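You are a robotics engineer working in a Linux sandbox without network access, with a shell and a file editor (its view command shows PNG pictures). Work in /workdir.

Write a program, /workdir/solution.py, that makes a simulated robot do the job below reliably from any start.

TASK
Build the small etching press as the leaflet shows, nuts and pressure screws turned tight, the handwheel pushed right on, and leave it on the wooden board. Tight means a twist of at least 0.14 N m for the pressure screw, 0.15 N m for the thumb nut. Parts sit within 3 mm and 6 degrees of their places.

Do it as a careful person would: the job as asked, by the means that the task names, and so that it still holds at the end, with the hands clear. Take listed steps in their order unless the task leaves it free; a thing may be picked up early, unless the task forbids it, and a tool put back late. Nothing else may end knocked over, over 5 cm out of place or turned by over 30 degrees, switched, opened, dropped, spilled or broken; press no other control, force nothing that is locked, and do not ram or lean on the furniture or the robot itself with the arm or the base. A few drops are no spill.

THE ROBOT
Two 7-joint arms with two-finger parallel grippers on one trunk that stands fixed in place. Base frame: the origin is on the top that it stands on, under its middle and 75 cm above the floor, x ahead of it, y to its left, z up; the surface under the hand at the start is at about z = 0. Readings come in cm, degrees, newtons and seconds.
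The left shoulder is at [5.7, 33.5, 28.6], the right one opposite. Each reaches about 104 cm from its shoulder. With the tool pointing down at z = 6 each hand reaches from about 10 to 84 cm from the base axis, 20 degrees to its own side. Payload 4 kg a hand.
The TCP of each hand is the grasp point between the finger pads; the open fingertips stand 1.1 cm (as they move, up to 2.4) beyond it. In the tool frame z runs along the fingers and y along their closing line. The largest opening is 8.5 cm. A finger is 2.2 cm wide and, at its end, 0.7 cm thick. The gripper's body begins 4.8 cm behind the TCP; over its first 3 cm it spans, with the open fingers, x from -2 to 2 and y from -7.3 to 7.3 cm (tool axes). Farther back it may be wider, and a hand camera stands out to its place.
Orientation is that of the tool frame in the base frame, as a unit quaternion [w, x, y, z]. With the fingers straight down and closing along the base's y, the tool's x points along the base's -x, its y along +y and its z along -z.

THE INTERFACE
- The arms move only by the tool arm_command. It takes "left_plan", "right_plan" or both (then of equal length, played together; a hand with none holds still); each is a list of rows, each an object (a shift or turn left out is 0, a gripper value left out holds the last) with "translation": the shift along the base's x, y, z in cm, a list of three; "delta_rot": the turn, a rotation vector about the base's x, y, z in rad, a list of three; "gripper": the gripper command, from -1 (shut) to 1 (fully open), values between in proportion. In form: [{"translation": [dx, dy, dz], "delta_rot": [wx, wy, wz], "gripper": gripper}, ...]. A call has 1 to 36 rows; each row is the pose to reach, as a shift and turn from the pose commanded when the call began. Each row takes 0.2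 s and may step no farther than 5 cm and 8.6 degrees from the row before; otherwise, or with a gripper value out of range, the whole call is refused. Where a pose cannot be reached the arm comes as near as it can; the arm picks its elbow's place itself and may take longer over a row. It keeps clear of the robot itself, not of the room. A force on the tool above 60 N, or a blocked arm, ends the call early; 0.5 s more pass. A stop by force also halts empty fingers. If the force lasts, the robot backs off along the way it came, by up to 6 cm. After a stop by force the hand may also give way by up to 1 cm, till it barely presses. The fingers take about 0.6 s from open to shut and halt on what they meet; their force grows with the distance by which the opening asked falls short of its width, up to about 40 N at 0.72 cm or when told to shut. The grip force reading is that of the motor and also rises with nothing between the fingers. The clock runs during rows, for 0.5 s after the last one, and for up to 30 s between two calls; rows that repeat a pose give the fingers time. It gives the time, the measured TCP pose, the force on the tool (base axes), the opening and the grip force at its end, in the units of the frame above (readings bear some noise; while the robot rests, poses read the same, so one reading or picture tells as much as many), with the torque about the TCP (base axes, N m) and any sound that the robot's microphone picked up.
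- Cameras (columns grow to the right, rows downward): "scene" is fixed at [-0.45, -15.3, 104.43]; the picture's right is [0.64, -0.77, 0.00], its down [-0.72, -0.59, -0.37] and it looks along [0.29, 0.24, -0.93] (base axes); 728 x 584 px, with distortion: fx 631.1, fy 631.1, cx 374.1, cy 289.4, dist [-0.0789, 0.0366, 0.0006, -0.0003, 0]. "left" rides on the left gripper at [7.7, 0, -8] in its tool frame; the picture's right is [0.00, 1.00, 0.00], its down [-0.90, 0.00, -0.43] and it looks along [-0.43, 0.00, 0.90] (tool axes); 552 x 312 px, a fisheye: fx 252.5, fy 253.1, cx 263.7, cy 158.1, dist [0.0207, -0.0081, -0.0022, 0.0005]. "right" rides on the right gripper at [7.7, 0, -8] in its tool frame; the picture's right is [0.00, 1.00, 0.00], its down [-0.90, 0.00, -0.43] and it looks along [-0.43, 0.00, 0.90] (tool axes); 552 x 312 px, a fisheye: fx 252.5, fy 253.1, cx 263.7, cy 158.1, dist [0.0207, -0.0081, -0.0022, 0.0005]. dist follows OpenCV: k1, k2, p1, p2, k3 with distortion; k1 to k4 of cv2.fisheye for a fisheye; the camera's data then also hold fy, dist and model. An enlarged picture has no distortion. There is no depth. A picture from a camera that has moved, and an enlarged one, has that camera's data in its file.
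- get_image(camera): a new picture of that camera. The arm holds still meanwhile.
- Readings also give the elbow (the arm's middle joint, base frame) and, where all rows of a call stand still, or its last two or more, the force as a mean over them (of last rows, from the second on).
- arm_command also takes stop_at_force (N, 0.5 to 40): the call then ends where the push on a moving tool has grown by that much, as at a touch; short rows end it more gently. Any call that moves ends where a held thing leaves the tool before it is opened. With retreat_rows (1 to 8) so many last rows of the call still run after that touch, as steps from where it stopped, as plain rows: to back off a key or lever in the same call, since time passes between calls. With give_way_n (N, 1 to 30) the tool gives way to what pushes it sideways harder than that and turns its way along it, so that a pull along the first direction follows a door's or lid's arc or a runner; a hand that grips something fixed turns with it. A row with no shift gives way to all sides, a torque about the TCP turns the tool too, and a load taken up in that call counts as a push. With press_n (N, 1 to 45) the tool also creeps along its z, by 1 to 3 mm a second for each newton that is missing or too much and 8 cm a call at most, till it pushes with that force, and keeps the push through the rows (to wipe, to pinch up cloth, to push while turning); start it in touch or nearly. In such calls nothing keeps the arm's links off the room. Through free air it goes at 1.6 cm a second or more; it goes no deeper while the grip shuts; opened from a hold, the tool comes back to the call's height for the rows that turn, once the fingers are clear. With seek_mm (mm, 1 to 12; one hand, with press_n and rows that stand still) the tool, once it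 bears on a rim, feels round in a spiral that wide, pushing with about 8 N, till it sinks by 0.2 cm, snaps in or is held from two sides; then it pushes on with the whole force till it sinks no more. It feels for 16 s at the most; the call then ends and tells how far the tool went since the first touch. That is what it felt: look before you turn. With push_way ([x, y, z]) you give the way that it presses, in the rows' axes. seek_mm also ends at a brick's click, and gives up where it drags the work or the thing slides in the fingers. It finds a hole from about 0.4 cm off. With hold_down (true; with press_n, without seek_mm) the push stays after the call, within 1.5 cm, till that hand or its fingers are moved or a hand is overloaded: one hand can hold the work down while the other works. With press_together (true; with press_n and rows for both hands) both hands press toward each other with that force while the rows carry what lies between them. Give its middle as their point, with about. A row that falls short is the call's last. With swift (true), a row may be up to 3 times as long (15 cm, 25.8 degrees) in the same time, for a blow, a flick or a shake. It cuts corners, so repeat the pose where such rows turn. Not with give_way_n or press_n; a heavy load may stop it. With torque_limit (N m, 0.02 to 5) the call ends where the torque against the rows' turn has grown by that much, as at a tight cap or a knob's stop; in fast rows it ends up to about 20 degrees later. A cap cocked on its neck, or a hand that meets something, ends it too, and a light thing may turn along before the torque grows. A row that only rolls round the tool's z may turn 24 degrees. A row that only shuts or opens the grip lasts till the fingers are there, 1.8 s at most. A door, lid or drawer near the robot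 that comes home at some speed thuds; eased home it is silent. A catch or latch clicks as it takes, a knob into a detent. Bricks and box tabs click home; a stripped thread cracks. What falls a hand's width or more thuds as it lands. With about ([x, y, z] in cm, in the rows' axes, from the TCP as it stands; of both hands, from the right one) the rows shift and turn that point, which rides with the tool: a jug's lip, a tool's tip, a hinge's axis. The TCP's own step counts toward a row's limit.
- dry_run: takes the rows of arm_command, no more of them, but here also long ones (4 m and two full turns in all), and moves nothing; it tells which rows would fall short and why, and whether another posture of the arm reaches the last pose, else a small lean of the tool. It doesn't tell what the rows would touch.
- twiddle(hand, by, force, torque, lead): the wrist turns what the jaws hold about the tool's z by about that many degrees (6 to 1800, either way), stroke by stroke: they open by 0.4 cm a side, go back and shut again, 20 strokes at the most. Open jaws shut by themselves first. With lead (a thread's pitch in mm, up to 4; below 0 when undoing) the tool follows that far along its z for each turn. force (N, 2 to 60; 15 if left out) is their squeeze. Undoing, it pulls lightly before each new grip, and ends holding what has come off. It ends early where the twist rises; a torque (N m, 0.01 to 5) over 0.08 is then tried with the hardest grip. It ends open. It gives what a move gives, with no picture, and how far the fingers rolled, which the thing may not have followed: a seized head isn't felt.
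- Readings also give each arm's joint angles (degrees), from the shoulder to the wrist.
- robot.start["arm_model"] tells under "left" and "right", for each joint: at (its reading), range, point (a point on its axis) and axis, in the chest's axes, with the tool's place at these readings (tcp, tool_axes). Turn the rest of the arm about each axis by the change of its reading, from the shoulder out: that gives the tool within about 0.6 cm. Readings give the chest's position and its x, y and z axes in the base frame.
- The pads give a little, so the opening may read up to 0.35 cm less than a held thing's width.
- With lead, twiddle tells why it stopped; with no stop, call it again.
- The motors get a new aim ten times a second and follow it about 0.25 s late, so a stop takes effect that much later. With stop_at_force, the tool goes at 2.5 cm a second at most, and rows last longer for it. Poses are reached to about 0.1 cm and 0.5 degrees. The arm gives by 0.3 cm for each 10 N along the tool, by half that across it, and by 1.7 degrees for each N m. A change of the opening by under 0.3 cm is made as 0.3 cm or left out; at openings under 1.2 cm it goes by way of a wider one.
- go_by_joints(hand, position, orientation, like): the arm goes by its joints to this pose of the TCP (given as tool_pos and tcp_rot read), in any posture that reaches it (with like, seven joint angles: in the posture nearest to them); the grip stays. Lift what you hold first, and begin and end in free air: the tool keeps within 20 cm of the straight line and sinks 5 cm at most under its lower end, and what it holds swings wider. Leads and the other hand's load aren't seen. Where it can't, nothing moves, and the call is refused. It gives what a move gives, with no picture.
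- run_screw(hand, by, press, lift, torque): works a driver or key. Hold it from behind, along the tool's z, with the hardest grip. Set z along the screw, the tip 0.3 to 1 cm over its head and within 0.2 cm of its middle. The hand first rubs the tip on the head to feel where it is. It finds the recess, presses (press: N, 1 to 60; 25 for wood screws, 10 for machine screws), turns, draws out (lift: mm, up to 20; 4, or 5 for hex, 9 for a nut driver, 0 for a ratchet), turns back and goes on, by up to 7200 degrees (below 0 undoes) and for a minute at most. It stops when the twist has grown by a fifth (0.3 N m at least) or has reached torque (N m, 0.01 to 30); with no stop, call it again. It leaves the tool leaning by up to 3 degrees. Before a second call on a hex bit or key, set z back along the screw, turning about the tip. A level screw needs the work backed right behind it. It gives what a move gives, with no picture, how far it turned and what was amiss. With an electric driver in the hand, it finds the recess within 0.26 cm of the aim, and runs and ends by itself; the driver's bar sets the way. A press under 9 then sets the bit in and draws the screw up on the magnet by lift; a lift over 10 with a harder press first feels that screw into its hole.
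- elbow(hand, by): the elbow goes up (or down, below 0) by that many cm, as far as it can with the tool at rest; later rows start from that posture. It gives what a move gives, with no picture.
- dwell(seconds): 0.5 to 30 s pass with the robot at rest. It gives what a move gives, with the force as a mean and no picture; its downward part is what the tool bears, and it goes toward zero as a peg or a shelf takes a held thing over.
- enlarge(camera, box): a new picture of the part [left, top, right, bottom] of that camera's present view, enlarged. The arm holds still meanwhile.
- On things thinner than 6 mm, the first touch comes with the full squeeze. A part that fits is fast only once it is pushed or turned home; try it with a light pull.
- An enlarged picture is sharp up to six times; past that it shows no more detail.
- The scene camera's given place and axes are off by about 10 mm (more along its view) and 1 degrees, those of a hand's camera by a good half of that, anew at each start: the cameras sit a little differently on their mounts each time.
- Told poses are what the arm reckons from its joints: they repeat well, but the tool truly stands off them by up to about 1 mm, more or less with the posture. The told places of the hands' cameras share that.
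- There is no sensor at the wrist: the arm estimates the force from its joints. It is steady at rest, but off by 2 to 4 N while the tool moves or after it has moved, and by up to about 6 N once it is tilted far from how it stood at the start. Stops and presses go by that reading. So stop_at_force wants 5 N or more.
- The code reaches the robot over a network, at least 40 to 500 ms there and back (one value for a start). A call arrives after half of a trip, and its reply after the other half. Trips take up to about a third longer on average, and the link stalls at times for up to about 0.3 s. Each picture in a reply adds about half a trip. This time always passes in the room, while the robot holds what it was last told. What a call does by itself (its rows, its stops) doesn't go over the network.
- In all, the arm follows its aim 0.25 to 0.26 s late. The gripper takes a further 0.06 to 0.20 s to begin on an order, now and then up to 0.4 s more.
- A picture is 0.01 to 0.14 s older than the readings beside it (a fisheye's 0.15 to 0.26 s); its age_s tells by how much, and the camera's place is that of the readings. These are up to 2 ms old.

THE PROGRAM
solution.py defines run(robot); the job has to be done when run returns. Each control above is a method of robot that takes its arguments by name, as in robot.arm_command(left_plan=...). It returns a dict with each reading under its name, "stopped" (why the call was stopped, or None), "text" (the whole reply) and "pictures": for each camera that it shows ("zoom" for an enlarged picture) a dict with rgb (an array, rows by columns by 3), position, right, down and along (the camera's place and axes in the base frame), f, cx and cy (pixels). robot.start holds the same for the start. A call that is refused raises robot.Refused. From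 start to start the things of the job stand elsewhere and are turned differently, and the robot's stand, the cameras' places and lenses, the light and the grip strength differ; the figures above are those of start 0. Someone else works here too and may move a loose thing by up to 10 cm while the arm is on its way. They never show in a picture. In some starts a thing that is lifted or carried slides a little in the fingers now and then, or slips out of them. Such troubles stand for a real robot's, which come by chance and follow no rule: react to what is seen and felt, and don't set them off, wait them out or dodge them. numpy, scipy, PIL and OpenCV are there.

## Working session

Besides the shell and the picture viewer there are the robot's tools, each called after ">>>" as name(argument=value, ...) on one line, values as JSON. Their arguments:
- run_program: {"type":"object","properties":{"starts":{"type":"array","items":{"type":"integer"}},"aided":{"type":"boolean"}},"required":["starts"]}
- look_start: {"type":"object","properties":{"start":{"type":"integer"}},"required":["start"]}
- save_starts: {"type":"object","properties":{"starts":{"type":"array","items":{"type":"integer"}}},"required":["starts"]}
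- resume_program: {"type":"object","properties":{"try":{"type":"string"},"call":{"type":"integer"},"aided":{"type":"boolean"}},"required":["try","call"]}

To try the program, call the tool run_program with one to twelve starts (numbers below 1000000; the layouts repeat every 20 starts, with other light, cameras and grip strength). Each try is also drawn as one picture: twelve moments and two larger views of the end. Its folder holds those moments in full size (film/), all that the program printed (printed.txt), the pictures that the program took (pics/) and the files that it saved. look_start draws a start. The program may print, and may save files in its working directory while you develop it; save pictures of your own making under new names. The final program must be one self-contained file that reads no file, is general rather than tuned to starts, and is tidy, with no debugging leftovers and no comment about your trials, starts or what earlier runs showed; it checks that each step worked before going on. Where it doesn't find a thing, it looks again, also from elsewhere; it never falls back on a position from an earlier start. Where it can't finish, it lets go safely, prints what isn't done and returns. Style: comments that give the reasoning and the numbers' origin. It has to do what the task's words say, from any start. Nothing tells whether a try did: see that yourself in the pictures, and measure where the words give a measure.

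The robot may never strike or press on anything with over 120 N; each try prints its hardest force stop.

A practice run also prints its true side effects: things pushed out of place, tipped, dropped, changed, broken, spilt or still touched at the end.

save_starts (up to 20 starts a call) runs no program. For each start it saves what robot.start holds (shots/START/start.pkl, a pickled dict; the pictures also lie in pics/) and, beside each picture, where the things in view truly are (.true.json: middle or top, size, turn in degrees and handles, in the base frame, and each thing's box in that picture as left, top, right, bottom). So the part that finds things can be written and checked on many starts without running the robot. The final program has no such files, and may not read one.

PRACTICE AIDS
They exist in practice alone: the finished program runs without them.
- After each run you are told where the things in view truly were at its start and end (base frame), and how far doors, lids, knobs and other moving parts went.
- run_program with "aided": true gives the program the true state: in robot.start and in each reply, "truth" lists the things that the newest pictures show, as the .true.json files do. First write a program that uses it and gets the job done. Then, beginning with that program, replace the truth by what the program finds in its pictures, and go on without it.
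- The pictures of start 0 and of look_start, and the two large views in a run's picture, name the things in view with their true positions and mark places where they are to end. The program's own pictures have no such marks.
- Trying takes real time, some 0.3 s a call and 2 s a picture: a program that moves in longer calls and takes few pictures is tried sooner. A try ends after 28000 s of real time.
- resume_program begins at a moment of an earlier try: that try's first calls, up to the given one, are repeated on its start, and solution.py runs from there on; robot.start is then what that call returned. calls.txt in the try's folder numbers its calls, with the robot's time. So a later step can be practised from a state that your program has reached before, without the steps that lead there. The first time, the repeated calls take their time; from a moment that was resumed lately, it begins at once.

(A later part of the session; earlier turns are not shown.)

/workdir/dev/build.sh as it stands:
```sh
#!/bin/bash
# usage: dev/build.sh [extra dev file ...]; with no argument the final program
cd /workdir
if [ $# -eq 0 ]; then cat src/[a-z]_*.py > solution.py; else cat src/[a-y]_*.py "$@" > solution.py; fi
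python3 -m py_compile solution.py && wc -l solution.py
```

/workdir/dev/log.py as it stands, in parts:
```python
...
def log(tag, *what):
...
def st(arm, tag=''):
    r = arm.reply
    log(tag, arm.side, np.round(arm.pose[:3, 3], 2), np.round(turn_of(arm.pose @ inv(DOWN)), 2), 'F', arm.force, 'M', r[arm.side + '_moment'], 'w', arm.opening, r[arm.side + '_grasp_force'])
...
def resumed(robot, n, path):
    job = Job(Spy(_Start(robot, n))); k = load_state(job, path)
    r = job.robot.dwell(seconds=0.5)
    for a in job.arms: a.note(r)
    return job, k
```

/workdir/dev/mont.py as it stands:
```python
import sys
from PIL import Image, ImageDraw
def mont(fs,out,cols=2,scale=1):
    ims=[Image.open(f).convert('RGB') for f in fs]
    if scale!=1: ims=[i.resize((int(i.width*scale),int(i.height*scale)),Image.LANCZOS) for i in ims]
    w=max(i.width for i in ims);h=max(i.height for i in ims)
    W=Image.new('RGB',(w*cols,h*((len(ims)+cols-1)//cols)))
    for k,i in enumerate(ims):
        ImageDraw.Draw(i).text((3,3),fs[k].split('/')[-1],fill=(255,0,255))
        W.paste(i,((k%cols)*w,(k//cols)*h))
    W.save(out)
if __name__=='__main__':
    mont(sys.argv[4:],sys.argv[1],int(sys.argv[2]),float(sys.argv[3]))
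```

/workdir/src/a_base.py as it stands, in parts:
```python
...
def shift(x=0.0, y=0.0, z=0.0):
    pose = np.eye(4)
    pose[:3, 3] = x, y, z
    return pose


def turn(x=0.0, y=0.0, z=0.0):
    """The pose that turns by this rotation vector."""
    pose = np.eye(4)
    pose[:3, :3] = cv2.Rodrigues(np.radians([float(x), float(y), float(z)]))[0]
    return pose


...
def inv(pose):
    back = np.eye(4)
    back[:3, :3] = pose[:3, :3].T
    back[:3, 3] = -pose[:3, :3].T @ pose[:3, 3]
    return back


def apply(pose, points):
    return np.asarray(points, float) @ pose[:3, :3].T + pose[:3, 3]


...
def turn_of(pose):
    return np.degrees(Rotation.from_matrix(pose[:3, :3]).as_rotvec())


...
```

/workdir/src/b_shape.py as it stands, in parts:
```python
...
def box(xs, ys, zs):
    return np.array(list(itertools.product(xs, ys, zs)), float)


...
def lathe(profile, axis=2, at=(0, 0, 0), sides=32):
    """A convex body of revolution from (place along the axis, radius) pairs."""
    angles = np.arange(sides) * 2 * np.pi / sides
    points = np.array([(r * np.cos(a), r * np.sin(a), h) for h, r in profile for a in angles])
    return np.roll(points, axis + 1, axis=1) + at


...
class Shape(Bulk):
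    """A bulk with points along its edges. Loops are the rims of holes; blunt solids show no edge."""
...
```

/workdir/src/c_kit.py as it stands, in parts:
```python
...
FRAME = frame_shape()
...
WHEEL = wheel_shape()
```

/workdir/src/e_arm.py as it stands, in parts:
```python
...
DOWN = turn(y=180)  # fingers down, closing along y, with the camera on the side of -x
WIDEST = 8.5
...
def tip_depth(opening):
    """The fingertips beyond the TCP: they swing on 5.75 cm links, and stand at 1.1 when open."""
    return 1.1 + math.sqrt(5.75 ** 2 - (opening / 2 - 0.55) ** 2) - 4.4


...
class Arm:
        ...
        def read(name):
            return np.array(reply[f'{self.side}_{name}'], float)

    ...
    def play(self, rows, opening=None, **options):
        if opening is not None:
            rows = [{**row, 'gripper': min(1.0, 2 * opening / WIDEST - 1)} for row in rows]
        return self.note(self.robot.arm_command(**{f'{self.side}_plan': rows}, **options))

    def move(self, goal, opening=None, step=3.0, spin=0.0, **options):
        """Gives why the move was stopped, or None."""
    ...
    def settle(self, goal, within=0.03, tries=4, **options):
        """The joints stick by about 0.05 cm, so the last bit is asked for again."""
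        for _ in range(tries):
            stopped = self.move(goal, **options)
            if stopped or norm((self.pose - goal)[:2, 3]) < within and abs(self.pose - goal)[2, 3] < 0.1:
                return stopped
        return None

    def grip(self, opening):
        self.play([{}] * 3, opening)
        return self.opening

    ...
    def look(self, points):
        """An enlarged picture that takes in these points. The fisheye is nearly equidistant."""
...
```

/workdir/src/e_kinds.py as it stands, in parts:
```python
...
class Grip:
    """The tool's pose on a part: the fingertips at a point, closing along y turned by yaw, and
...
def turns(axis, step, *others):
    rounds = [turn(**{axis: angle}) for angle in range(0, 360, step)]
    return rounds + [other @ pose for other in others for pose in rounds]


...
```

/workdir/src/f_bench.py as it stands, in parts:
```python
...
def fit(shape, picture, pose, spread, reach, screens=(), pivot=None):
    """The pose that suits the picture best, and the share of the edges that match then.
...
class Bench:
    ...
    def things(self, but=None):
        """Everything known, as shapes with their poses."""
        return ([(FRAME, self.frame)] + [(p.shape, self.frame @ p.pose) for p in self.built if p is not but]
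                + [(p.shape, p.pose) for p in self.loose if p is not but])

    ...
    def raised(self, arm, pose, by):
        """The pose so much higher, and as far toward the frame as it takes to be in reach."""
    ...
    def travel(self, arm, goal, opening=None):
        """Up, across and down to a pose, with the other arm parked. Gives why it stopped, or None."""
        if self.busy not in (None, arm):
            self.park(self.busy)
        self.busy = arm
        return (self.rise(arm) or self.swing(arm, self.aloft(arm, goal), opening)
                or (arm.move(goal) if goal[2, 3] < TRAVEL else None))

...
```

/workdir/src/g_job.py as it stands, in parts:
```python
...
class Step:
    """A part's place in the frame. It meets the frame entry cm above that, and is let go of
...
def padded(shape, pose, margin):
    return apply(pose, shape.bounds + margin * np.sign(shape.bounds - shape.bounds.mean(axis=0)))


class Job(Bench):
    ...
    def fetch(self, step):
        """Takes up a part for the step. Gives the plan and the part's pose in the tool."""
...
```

```bash
cd /workdir; cat runs/011_start0/log.txt | cut -c1-300; ls runs/011_start0/*.jpg; python3 dev/mont.py /tmp/a.png 3 0.9 $(ls runs/011_start0/v*.jpg | sed -n '1,7p;12,13p')
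```

```text
[1|2077s] plan handwheel 1.379 left [ 23.402 -20.93    5.589] [  -0.35   -0.08 -179.38] 0.000
[5|2083s] take [ 23.783 -20.844   4.856] [-0.06  0.17 -0.06] -> v001_take
[8|2087s] down left [ 23.44 -20.89   5.53] [  -0.72   -0.54 -180.  ] F [ 1.3  0.  -0.5] M [-0.13, 0.39, 0.12] w 8.510 0.100
[9|2088s] shut left [ 23.44 -20.89   5.57] [  -0.72   -0.54 -180.  ] F [ 1.4 -0.1 -0.3] M [-0.09, 0.42, 0.11] w 7.960 39.900
[14|2096s] wheel [19.855 11.26   7.352] [-0.25  0.5   0.06] 0.375 [-11.964   0.03    6.403] [-0.28  0.49  0.6 ] slid [-0.093 -0.01   0.015] [-0.14 -0.27 -0.4 ] -> v002_wheel
[15|2096s] hex [31.818 11.118  7.347] [ 0.02  0.01 -0.54] 0.000 [0.  0.  6.4] [ 0. -0.  0.] -> v003_hex
[16|2097s] off [-3.597  0.06   0.006] [0.068 0.028 0.025]
[17|2097s] wheel [20.672 11.233  7.389] [ 0.8  -2.77 -0.72] 0.211 [-11.146   0.011   6.44 ] [ 0.79 -2.78 -0.18] slid [ 0.157  0.013 -0.019] [0.74 2.8  0.2 ] -> v004_wheel
[18|2097s] hex [31.818 11.118  7.347] [ 0.02  0.01 -0.54] 0.000 [0.  0.  6.4] [ 0. -0.  0.] -> v005_hex
[20|2099s] off [-2.799  0.016  0.019] [-0.124  0.316  0.054]
   <21 arm_command> stopped in row 10 (left hand): the force on the tool changed by as much as was asked; the commanded pose now lies on the row's line, as far along as the tool got
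[21|2102s] on left [21.77 11.3   8.01] [  4.83   0.89 178.9 ] F [ 0.2 -1.6 -3.5] M [0.14, 0.45, 0.06] w 7.960 39.300
[21|2102s] off [-1.919  0.096 -0.041] [-0.016  0.542 -0.293]
   <22 arm_command> stopped in row 7 (left hand): the force on the tool changed by as much as was asked; the commanded pose now lies on the row's line, as far along as the tool got
[22|2104s] on left [21.95 11.28  8.01] [  4.12   0.54 179.04] F [ 0.9 -3.  -3.2] M [0.29, 0.61, 0.05] w 7.960 39.100
[22|2104s] off [-1.739  0.076 -0.041] [ 0.213  0.083 -0.182]
[23|2104s] part [31.841 11.121  0.922] [ 0.02 -0.01 -0.55] 0.921 -> v006_part
[27|2108s] back [31.816 11.12   0.947] [ 0.02  0.01 -0.54] 0.000 -> v007_back
   <28 arm_command> stopped in row 9 (left hand): the force on the tool changed by as much as was asked; the commanded pose now lies on the row's line, as far along as the tool got
[28|2110s] push left [20.61 11.21  8.13] [  0.18   0.   179.31] F [-0.3 -0.6  0.3] M [0.0, 0.21, -0.02] w 6.440 0.000
[28|2110s] off [-1.808  0.005 -0.022] [-0.02   0.101 -0.151]
[29|2110s] push [31.842 11.146  0.943] [ 0.02  0.01 -0.67] 0.815 -> v008_push
   <30 arm_command> stopped in row 6 (left hand): the force on the tool changed by as much as was asked; the commanded pose now lies on the row's line, as far along as the tool got
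[30|2112s] push left [20.64 11.22  8.13] [  0.54  -0.18 179.08] F [ 0.4 -0.2  0.2] M [0.05, 0.18, -0.04] w 6.440 0.000
[30|2112s] off [-1.778  0.015 -0.022] [ 0.096  0.329 -0.38 ]
[31|2112s] push [31.775 11.169  0.943] [ 0.02  0.01 -0.78] 0.774 -> v009_push
   <32 arm_command> stopped in row 5 (left hand): the force on the tool changed by as much as was asked; the commanded pose now lies on the row's line, as far along as the tool got
[32|2114s] push left [20.66 11.24  8.16] [  0.36   0.36 179.43] F [ 0.4 -0.1 -0.4] M [-0.03, 0.24, -0.03] w 6.440 0.100
[32|2114s] off [-1.758  0.035  0.008] [-0.249  0.216 -0.036]
[33|2114s] push [31.767 11.134  0.941] [ 0.02  0.01 -0.61] 0.839 -> v010_push
   <34 arm_command> stopped in row 5 (left hand): the force on the tool changed by as much as was asked; the commanded pose now lies on the row's line, as far along as the tool got
[34|2116s] push left [20.71 11.2   8.14] [  0.72   0.18 179.2 ] F [ 1.6 -0.2 -0.5] M [-0.03, 0.39, -0.04] w 6.440 0.100
[34|2116s] off [-1.708 -0.005 -0.012] [-0.133  0.445 -0.265]
[35|2116s] push [31.754 11.171  0.942] [ 0.02  0.01 -0.61] 0.639 -> v011_push
   <36 arm_command> stopped in row 5 (left hand): the force on the tool changed by as much as was asked; the commanded pose now lies on the row's line, as far along as the tool got
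[36|2118s] push left [20.73 11.23  8.12] [  0.36   0.   179.31] F [ 1.   0.4 -0.2] M [-0.16, 0.3, -0.03] w 6.440 0.100
[36|2118s] off [-1.688  0.025 -0.032] [-0.019  0.215 -0.151]
[37|2118s] push [31.741 11.172  0.942] [ 0.02  0.01 -0.58] 0.706 -> v012_push
[43|2126s] end [24.042 11.203  7.355] [-0.33 -0.42 -0.35] [31.854 11.109  0.943] [ 0.02  0.01 -0.53] 0.437 0.934 [-7.814  0.023  6.411] [-0.35 -0.44  0.18] -> v013_end
runs/011_start0/v001_take.jpg
runs/011_start0/v002_wheel.jpg
runs/011_start0/v003_hex.jpg
runs/011_start0/v004_wheel.jpg
runs/011_start0/v005_hex.jpg
runs/011_start0/v006_part.jpg
runs/011_start0/v007_back.jpg
runs/011_start0/v008_push.jpg
runs/011_start0/v009_push.jpg
runs/011_start0/v010_push.jpg
runs/011_start0/v011_push.jpg
runs/011_start0/v012_push.jpg
runs/011_start0/v013_end.jpg
```

View /tmp/a.png

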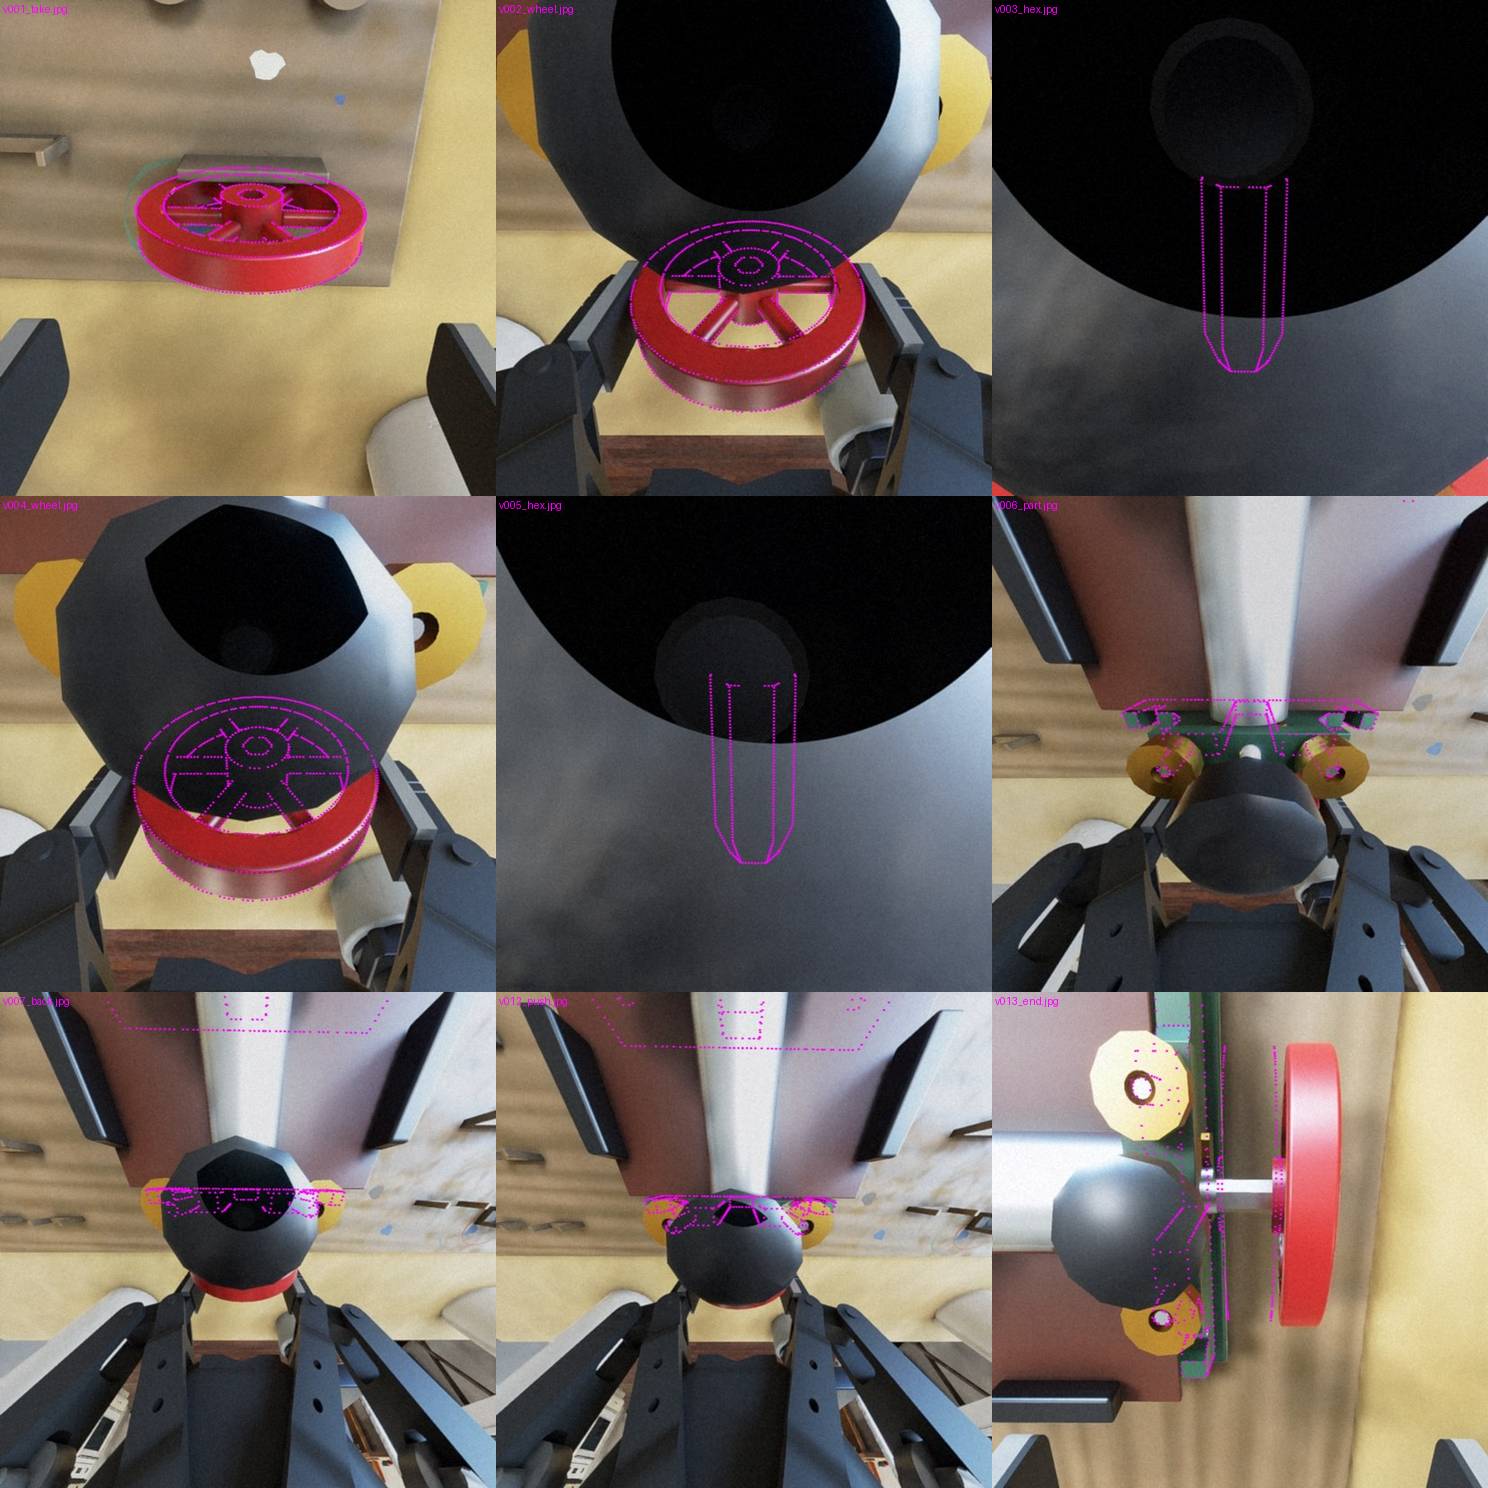

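```bash
cd /workdir; cat > dev/x_6.py <<'EOF'
HEX = Shape('steel', [lathe([(-9.2, .326), (-8.8, .5), (-6.8, .5)], 0, sides=6)], blunt=[lathe([(-6.8, .5), (-6, .5)], 0)], step=0.04)
def run(robot):
    job, k = resumed(robot, 0, '/workdir/runs/010_start0/state17.pkl')
    step = Step('handwheel', shift(-10.6, 0, 6.4), 0, 0, [Grip(8.0, (-.4, 0, -.6), 180)])
    step.kind.turns = turns('x', 60)
    arm = job.busy
    screens = job.things()[:1] + [(p.shape, job.frame @ p.pose) for p in job.built if p.kind.name != 'upper roller']
    axle = job.frame @ shift(z=6.4)
    for yaw, dx, h in ((90, -5, 14), (90, 0, 12), (0, -2, 13), (-90, -2, 13)):
        goal = job.raised(arm, job.frame @ shift(-9.5, 0, 0) @ turn(z=yaw) @ DOWN @ shift(dx), h)
        job.travel(arm, goal)
        picture = arm.look(padded(HEX, axle, 1.0))
        for rx in (-20, 0, 20):
            hexp, match = fit(HEX, picture, axle @ turn(x=rx), [.1, .1, .05, 10, .1, .1], 0.15, screens, axle @ shift(-8))
            log('hex', *([picture] if rx == 0 else []), HEX, hexp, match, inv(job.frame) @ hexp)
    plan, held = job.fetch(step)
    arm = plan.arm
    seat = shift(-7.7, 0, 6.4) @ plan.put_turn
    job.travel(arm, job.frame @ shift(-4.2, 0, 5) @ seat @ inv(held))
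    picture = arm.look(np.vstack([padded(WHEEL, arm.pose @ held, 0.3), apply(job.frame, box((-9, -5), (-6, 6), (5, 9)))]))
    pivot = arm.pose @ shift(z=tip_depth(arm.opening) - 0.5)
    pose, match = fit(WHEEL, picture, arm.pose @ held, [.2, .05, .2, 2, 2, .5], 0.3, job.things(), pivot=pivot)
    frame, fm = fit(FRAME, picture, job.frame, [.3, .3, .03, .1, .1, .5], 0.25, job.things()[1:], axle @ shift(-8))
    log('wheel', picture, WHEEL, pose, FRAME, frame, match, fm, inv(job.frame) @ pose, 'slid', inv(pivot) @ pose @ inv(arm.pose @ held) @ pivot)
    held = inv(arm.pose) @ pose
    if fm > 0.5: job.frame = frame
    goal = job.frame @ seat @ inv(held)
    way = job.frame[:3, 0]
    arm.move(shift(*way * -3.6) @ goal)
    arm.settle(shift(*way * -2.8) @ goal, 0.03)
    log('off', (arm.pose - goal)[:3, 3], turn_of(arm.pose @ inv(goal)))
    def pic(tag):
        picture = arm.look(apply(job.frame, box((-9, 7), (-8, 8), (5, 9))))
        frame, fm = fit(FRAME, picture, job.frame, [.5, .3, .03, .1, .1, .5], 0.4, job.things()[1:])
        log(tag, picture, FRAME, frame, fm)
    for k in range(14):
        arm.play([{'translation': list(way * 0.15)}] * 3)
        st(arm, 'on'); log('off', (arm.pose - goal)[:3, 3], turn_of(arm.pose @ inv(goal)))
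        if abs(arm.force[0]) > 35 or (arm.pose - goal)[:3, 3] @ way > -0.9: break
    pic('part')
    got = (arm.pose - goal)[:3, 3] @ way
    arm.grip(WIDEST)
    pusher = job.frame @ shift(-7.7 - .6 - 1.1, 0, 6.4) @ Grip(6.4, (0, 0, -1), 180).pose
    arm.move(shift(*way * -2.5) @ arm.pose, step=1)
    arm.move(shift(*way * (got - 1.0)) @ pusher, 6.4, step=1)
    arm.move(shift(*way * 0.8) @ pusher, step=0.1, stop_at_force=8)
    st(arm, 'touch'); log('off', (arm.pose - pusher)[:3, 3], turn_of(arm.pose @ inv(pusher)))
    for k in range(20):
        arm.play([{'translation': list(way * 0.15)}] * 3)
        st(arm, 'push'); log('off', (arm.pose - pusher)[:3, 3], turn_of(arm.pose @ inv(pusher)))
        if abs(arm.force[0]) > 48 or (arm.pose - pusher)[:3, 3] @ way > 0.5: break
    pic('push')
    arm.move(shift(*way * -1.5) @ pusher, step=1)
    arm.move(shift(z=7) @ arm.pose, WIDEST)
    job.travel(arm, job.raised(arm, job.frame @ shift(-7.7, 0, 0) @ turn(z=90) @ DOWN @ shift(-5), 14))
    picture = arm.look(padded(WHEEL, job.frame @ seat, 2))
    frame, fm = fit(FRAME, picture, job.frame, [.5, .3, .03, .1, .1, .5], 0.4, job.things()[1:])
    pose, match = max((fit(WHEEL, picture, frame @ shift(-d) @ seat, [.5, .1, .1, 5, 1, 1], 0.4, job.things()) for d in (0, .5, 1, 1.5)), key=lambda f: f[1])
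    log('end', picture, WHEEL, pose, FRAME, frame, match, fm, inv(frame) @ pose)
EOF
dev/build.sh dev/log.py dev/x_6.py
```

```text
1220 solution.py
```

>>> resume_program(try="010_start0", call=597)

```text
start 0: the program ran to its end; ended at 2186 s after 82 calls; force stops 0; side effects: none; picture: runs/012_start0/film.png
truly, at the start (base frame, cm): small press frame middle [31.8, 11.1, 5.8], turned -90.0 degrees; wooden board top [32.8, 11.1, 0.0], turned -90.0 degrees; bearing block middle [22.8, 25.6, 1.7], turned -90.0 degrees; bearing block middle [22.8, -3.4, 1.7], turned 90.0 degrees; guide roller middle [26.8, 40.1, 2.4], turned -90.0 degrees; bearing block middle [29.8, 25.6, 1.7], turned -90.0 degrees; bearing block middle [29.8, -3.4, 1.7], turned 90.0 degrees; guide roller middle [26.8, 45.1, 2.4], turned -90.0 degrees; lower roller middle [26.8, 33.1, 3.0], turned -90.0 degrees; upper roller middle [27.6, -10.9, 3.4], turned -90.0 degrees; press bed middle [41.3, 34.6, 3.2], turned -90.0 degrees; handwheel middle [23.8, -20.9, 4.9], turned -90.0 degrees; press bridge middle [45.0, -7.3, 2.0], turned -90.0 degrees; press bridge middle [45.0, -18.5, 2.0], turned -90.0 degrees; pressure screw middle [31.8, -17.9, 3.3], turned -90.0 degrees; thumb nut middle [37.9, -2.5, 1.6], turned 1.0 degrees
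truly, at the end (base frame, cm): small press frame middle [32.3, 11.2, 5.8], turned -91.0 degrees; bearing block middle [37.8, 11.2, 7.7], turned 89.0 degrees; guide roller middle [32.4, 17.4, 4.1], turned -91.0 degrees; bearing block middle [26.8, 11.3, 3.1], turned -91.0 degrees; bearing block middle [26.8, 11.3, 7.7], turned 89.0 degrees; guide roller middle [32.1, 5.1, 4.1], turned -91.0 degrees; lower roller middle [32.3, 11.3, 3.5], turned -91.0 degrees; upper roller middle [31.2, 11.3, 7.3], turned -91.0 degrees; press bed middle [32.3, 11.1, 6.0], turned -91.0 degrees; handwheel middle [24.6, 11.4, 7.3], turned -90.0 degrees; press bridge middle [26.7, 11.3, 9.1], turned -91.0 degrees; press bridge middle [37.9, 11.1, 9.1], turned -91.0 degrees; pressure screw middle [26.7, 11.3, 10.9], turned -89.0 degrees; thumb nut middle [26.8, 14.0, 10.1], turned -10.0 degrees; thumb nut middle [26.7, 8.6, 10.1], turned -104.0 degrees; pressure screw middle [37.9, 11.1, 10.9], turned -91.0 degrees
```

```bash
cd /workdir; cat runs/012_start0/log.txt | cut -c1-230 | sed -e 's/ M \[.*\] w/ w/' | awk '/ off /{printf "   off %s %s %s %s\n",$3,$4,$5,$6;next}{printf "%s%s",$0,(/ (on|push|touch) left/?"":"\n")}'; python3 dev/mont.py /tmp/a.png 3 0.9 $(ls runs/012_start0/v*.jpg)
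```

```text
[6|2085s] hex [31.806 11.088  7.258] [-21.96   0.11  -0.55] 0.808 [-0.011 -0.029  6.311] [-21.98  -0.    -0.02]
[6|2085s] hex [31.799 11.135  7.352] [-7.72  0.04 -0.52] 0.963 [-0.019  0.017  6.406] [-7.75 -0.01  0.02] -> v001_hex
[6|2085s] hex [31.806 11.082  7.295] [37.03 -0.17 -0.55] 0.664 [-0.012 -0.036  6.349] [37.01 -0.01 -0.02]
[10|2089s] hex [31.848 11.051  7.346] [-39.22   0.2   -0.52] 0.224 [ 0.031 -0.067  6.4  ] [-39.24   0.    -0.  ]
[10|2089s] hex [31.795 10.983  7.325] [-2.47  0.04 -0.56] 0.371 [-0.021 -0.135  6.379] [-2.49  0.01 -0.02] -> v002_hex
[10|2089s] hex [31.812 10.992  7.327] [-1.18  0.03 -0.56] 0.286 [-0.005 -0.126  6.38 ] [-1.2   0.01 -0.03]
[14|2095s] hex [31.755 11.145  7.328] [-7.86  0.06 -0.55] 0.987 [-0.063  0.026  6.382] [-7.89  0.01 -0.02]
[14|2095s] hex [31.755 11.145  7.328] [-7.83  0.06 -0.55] 0.987 [-0.063  0.026  6.382] [-7.85  0.01 -0.02] -> v003_hex
[14|2095s] hex [31.746 11.08   7.36 ] [27.22 -0.13 -0.54] 0.503 [-0.071 -0.038  6.414] [27.2  -0.01 -0.01]
[18|2106s] hex [31.857 11.12   7.281] [-7.6   0.05 -0.52] 0.979 [0.04  0.002 6.335] [-7.62 -0.    0.01]
[18|2106s] hex [31.857 11.12   7.281] [-7.58  0.05 -0.52] 0.980 [0.04  0.002 6.335] [-7.6  -0.    0.01] -> v004_hex
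[18|2106s] hex [31.857 11.188  7.299] [11.53 -0.03 -0.5 ] 0.598 [0.039 0.071 6.353] [11.51  0.01  0.03]
[18|2106s] plan handwheel 1.379 left [ 23.402 -20.93    5.589] [  -0.35   -0.08 -179.38] 0.000
[22|2112s] take [ 23.788 -20.862   4.856] [-0.02  0.13  0.26] -> v005_take
[25|2116s] down left [ 23.42 -20.81   5.57] [  -0.18   -0.18 -179.89] F [ 1.  -1.5  1.3] w 8.510 0.100
[26|2117s] shut left [ 23.44 -20.82   5.6 ] [  -0.18   -0.18 -179.54] F [ 1.2 -0.8  1.6] w 8.000 39.700
[31|2124s] wheel [19.808 11.162 12.273] [ 1.22  0.3  -1.53] [31.818 11.126  0.934] [ 0.02  0.02 -0.62] 0.724 0.944 [-12.01   -0.066  11.324] [ 1.2   0.29 -0.99] slid [-0.085  0.005 -0.005] [1.34 0.15 0.49] -> v006_wheel
   off [-2.848 0.085 0.018] [
[37|2131s] on left [21.24 11.28  8.06] [  0.18   1.97 179.53] F [ 0.3 -0.3  0.5] w 8.000 39.400   off [-2.568 0.045 0.028] [
[38|2132s] on left [21.33 11.33  8.02] [  0.18   1.97 179.53] F [ 0.6 -1.1 -0.1] w 8.000 39.700   off [-2.478 0.095 -0.012] [
[39|2133s] on left [21.46 11.28  7.98] [  0.18   1.97 179.53] F [ 0.1 -0.6 -1.9] w 8.000 39.100   off [-2.348 0.045 -0.052] [
[40|2134s] on left [21.54 11.3   8.04] [  0.18   1.97 179.53] F [-2.5 -1.  -1.4] w 8.000 39.900   off [-2.268 0.065 0.008] [
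[41|2136s] on left [21.62 11.28  8.  ] [  0.36   1.97 179.53] F [-3.3 -2.  -0.8] w 8.000 39.500   off [-2.188 0.045 -0.032] [
[42|2137s] on left [21.67 11.3   7.99] [  0.54   1.97 179.42] F [-5.2 -2.1 -0.9] w 8.000 39.600   off [-2.138 0.065 -0.042] [
[43|2138s] on left [21.84 11.28  7.96] [  0.54   1.97 179.42] F [-5.2 -2.8 -1.2] w 8.000 39.600   off [-1.968 0.045 -0.072] [
[44|2139s] on left [21.95 11.31  7.94] [  0.54   1.97 179.42] F [-5.7 -2.9 -0.7] w 8.000 39.700   off [-1.858 0.075 -0.092] [
[45|2140s] on left [22.03 11.29  7.93] [  0.54   1.79 179.3 ] F [-7.1 -2.9 -0.9] w 8.000 39.900   off [-1.778 0.055 -0.102] [
[46|2141s] on left [22.1  11.3   7.94] [  0.72   1.97 179.19] F [-9.2 -4.6 -1. ] w 8.000 39.300   off [-1.708 0.065 -0.092] [
[47|2142s] on left [22.13 11.31  7.94] [  0.72   1.79 179.19] F [-10.9  -4.   -0.4] w 8.000 39.200   off [-1.678 0.075 -0.092] [
[48|2144s] on left [22.16 11.32  7.95] [  0.9    1.79 179.07] F [-13.4  -4.4   0.2] w 8.000 39.000   off [-1.648 0.085 -0.082] [
[49|2145s] on left [22.27 11.33  7.93] [  0.9    1.79 179.07] F [-14.1  -5.8  -0.1] w 8.000 39.500   off [-1.538 0.095 -0.102] [
[50|2146s] on left [22.36 11.34  7.95] [  0.9    1.79 179.07] F [-16.1  -6.7   0.3] w 8.000 39.700   off [-1.448 0.105 -0.082] [
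[51|2146s] part [31.922 11.157  0.92 ] [ 0.02  0.   -0.56] 0.965 -> v007_part
   <55 arm_command> stopped in row 15 (left hand): the force on the tool changed by as much as was asked; the commanded pose now lies on the row's line, as far along as the tool got
[55|2154s] touch left [21.02 11.23  8.09] [  0.18  -0.36 179.2 ] F [ 0.8 -1.8  1.5] w 6.440 0.200   off [-1.401 0.004 -0.051] [
[56|2155s] push left [21.03 11.23  8.08] [  0.36  -0.54 179.08] F [-2.2 -2.1  2. ] w 6.440 0.000   off [-1.391 0.004 -0.061] [
[57|2156s] push left [21.04 11.24  8.08] [  0.54  -0.54 178.97] F [-5.6 -2.8  2.5] w 6.440 0.100   off [-1.381 0.014 -0.061] [
[58|2157s] push left [21.05 11.24  8.09] [  0.54  -0.54 178.97] F [-8.7 -3.4  3. ] w 6.440 0.000   off [-1.371 0.014 -0.051] [
[59|2158s] push left [21.19 11.25  8.09] [  0.54  -0.54 178.85] F [-9.7 -2.7  2.6] w 6.440 0.100   off [-1.231 0.024 -0.051] [
[60|2160s] push left [21.21 11.26  8.09] [  0.54  -0.54 178.85] F [-12.3  -3.3   2.8] w 6.440 0.200   off [-1.211 0.034 -0.051] [
[61|2161s] push left [21.23 11.26  8.09] [  0.71  -0.54 178.74] F [-15.3  -3.9   3.4] w 6.440 0.200   off [-1.191 0.034 -0.051] [
[62|2162s] push left [21.29 11.28  8.08] [  0.89  -0.71 178.74] F [-18.5  -4.6   3.8] w 6.440 0.000   off [-1.131 0.054 -0.061] [
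[63|2163s] push left [21.34 11.3   8.07] [  0.89  -0.54 178.62] F [-19.4  -5.9   3.4] w 6.440 0.000   off [-1.081 0.074 -0.071] [
[64|2164s] push left [21.58 11.29  8.08] [  0.89  -0.54 178.85] F [-18.   -4.1   4.7] w 6.440 0.000   off [-0.841 0.064 -0.061] [
[65|2165s] push left [21.95 11.25  8.08] [  0.54  -0.72 178.85] F [-11.8  -4.    3.8] w 6.440 0.000   off [-0.471 0.024 -0.061] [
[66|2167s] push left [21.97 11.26  8.08] [  0.72  -0.72 178.85] F [-15.1  -4.5   4.2] w 6.440 0.000   off [-0.451 0.034 -0.061] [
[67|2168s] push left [21.99 11.28  8.07] [  0.72  -0.72 178.85] F [-17.5  -5.1   4.5] w 6.440 0.100   off [-0.431 0.054 -0.071] [
[68|2169s] push left [22.4  11.27  8.07] [  0.54  -0.72 178.97] F [-12.3  -1.8   4.1] w 6.440 0.100   off [-0.021 0.044 -0.071] [
[69|2170s] push left [22.42 11.27  8.07] [  0.54  -0.72 178.85] F [-15.3  -2.4   4.6] w 6.440 0.100   off [-0.001 0.044 -0.071] [
[70|2171s] push left [22.71 11.28  8.08] [  0.54  -0.72 178.97] F [-11.4  -4.1   1.2] w 6.440 0.100   off [ 0.289 0.054 -0.061]
[71|2172s] push left [22.72 11.29  8.07] [  0.54  -0.72 178.97] F [-14.7  -4.1   4. ] w 6.440 0.000   off [ 0.299 0.064 -0.071]
[72|2174s] push left [22.74 11.3   8.08] [  0.72  -0.72 178.85] F [-17.5  -5.1   2.4] w 6.440 0.100   off [ 0.319 0.074 -0.061]
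[73|2175s] push left [22.76 11.31  8.07] [  0.72  -0.72 178.85] F [-20.9  -5.4   5.1] w 6.440 0.100   off [ 0.339 0.084 -0.071]
[74|2176s] push left [22.86 11.34  8.08] [  0.89  -0.89 178.74] F [-22.6  -5.6   3.3] w 6.440 0.000   off [ 0.439 0.114 -0.061]
[75|2177s] push left [22.93 11.37  8.08] [  0.89  -0.71 178.74] F [-22.6  -6.1   3. ] w 6.440 0.100   off [ 0.509 0.144 -0.061]
[76|2177s] push [31.769 11.242  0.909] [ 0.01  0.04 -0.96] 0.447 -> v008_push
[82|2186s] end [23.381 11.311  7.342] [-0.03 -2.8  -1.22] [31.765 11.219  0.932] [ 0.02  0.02 -0.63] 0.462 0.345 [-8.386  0.001  6.407] [-0.03 -2.82 -0.59] -> v009_end
```

View /tmp/a.png

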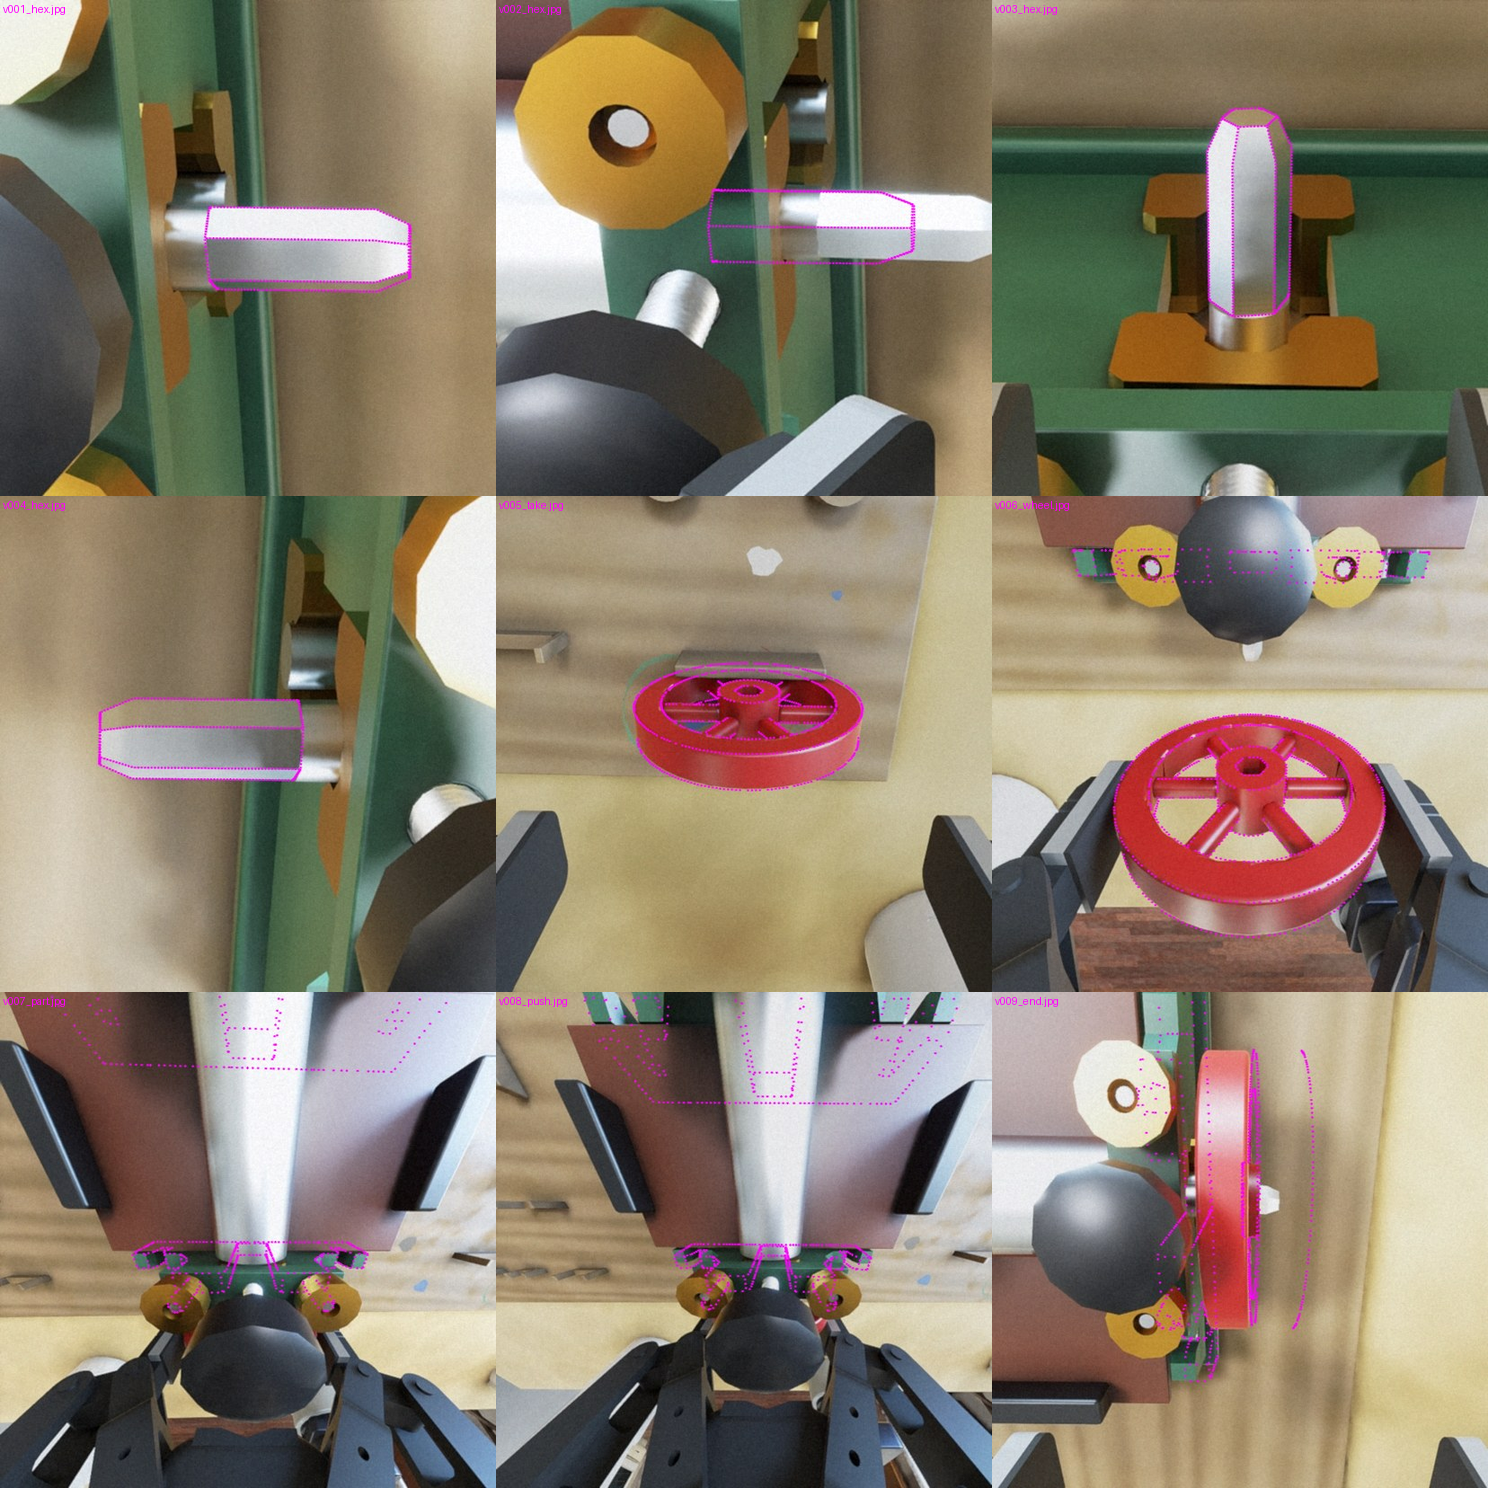

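```bash
cd /workdir; python3 - <<'EOF'
s=open('dev/x_6.py').read()
s=s.replace("((90, -5, 14), (90, 0, 12), (0, -2, 13), (-90, -2, 13))","((90, -5, 15),)").replace("for rx in (-20, 0, 20):","for rx in (0,):")
s=s.replace("seat = shift(-7.7, 0, 6.4) @ plan.put_turn","seat = shift(-7.7, 0, 6.4) @ turn(x=turn_of(inv(job.frame) @ hexp)[0]) @ plan.put_turn")
s=s.replace("for k in range(14):","for k in range(18):")
s=s.replace("(arm.pose - pusher)[:3, 3] @ way > 0.5","(arm.pose - pusher)[:3, 3] @ way > 0.25")
s=s.replace("pusher = job.frame @ shift(-7.7 - .6 - 1.1, 0, 6.4) @","pusher = job.frame @ shift(-7.7 - .6 - 1.1, 0, 6.4) @")
s=s.replace("""    arm.move(shift(*way * -1.5) @ pusher, step=1)
""","""    arm.move(shift(*way * -1.5) @ pusher, WIDEST, step=1)
    arm.move(job.frame @ shift(-7.7 - 1.1, 0, 6.4) @ Grip(8.0, (0, 0, -.6), 180).pose @ shift(-0.15), step=0.5)
    arm.grip(0); st(arm, 'regrip')
    for k in range(6):
        arm.play([{'translation': list(way * -0.12)}] * 3); st(arm, 'pull')
    arm.grip(WIDEST)
""")
open('dev/x_6.py','w').write(s)
EOF
dev/build.sh dev/log.py dev/x_6.py
```

```text
1225 solution.py
```

>>> resume_program(try="010_start0", call=597)

```text
start 0: the program ran to its end; ended at 2175 s after 78 calls; force stops 0; side effects: none; picture: runs/013_start0/film.png
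truly, at the start (base frame, cm): small press frame middle [31.8, 11.1, 5.8], turned -90.0 degrees; wooden board top [32.8, 11.1, 0.0], turned -90.0 degrees; bearing block middle [22.8, 25.6, 1.7], turned -90.0 degrees; bearing block middle [22.8, -3.4, 1.7], turned 90.0 degrees; guide roller middle [26.8, 40.1, 2.4], turned -90.0 degrees; bearing block middle [29.8, 25.6, 1.7], turned -90.0 degrees; bearing block middle [29.8, -3.4, 1.7], turned 90.0 degrees; guide roller middle [26.8, 45.1, 2.4], turned -90.0 degrees; lower roller middle [26.8, 33.1, 3.0], turned -90.0 degrees; upper roller middle [27.6, -10.9, 3.4], turned -90.0 degrees; press bed middle [41.3, 34.6, 3.2], turned -90.0 degrees; handwheel middle [23.8, -20.9, 4.9], turned -90.0 degrees; press bridge middle [45.0, -7.3, 2.0], turned -90.0 degrees; press bridge middle [45.0, -18.5, 2.0], turned -90.0 degrees; pressure screw middle [31.8, -17.9, 3.3], turned -90.0 degrees; thumb nut middle [37.9, -2.5, 1.6], turned 1.0 degrees
truly, at the end (base frame, cm): small press frame middle [32.0, 11.2, 5.8], turned -91.0 degrees; bearing block middle [37.5, 11.1, 7.7], turned 89.0 degrees; guide roller middle [32.1, 17.4, 4.1], turned -91.0 degrees; bearing block middle [26.6, 11.2, 3.1], turned -91.0 degrees; bearing block middle [26.5, 11.2, 7.7], turned 90.0 degrees; guide roller middle [31.9, 5.0, 4.1], turned -91.0 degrees; lower roller middle [32.1, 11.2, 3.5], turned -91.0 degrees; upper roller middle [30.8, 11.2, 7.3], turned -90.0 degrees; press bed middle [32.1, 11.0, 6.0], turned -90.0 degrees; handwheel middle [24.0, 11.2, 7.3], turned -90.0 degrees; press bridge middle [26.5, 11.2, 9.1], turned -91.0 degrees; press bridge middle [37.6, 11.1, 9.1], turned -91.0 degrees; pressure screw middle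 [26.5, 11.2, 10.9], turned -89.0 degrees; thumb nut middle [26.6, 13.9, 10.1], turned -10.0 degrees; thumb nut middle [26.5, 8.5, 10.1], turned -104.0 degrees; pressure screw middle [37.6, 11.1, 10.9], turned -90.0 degrees
```

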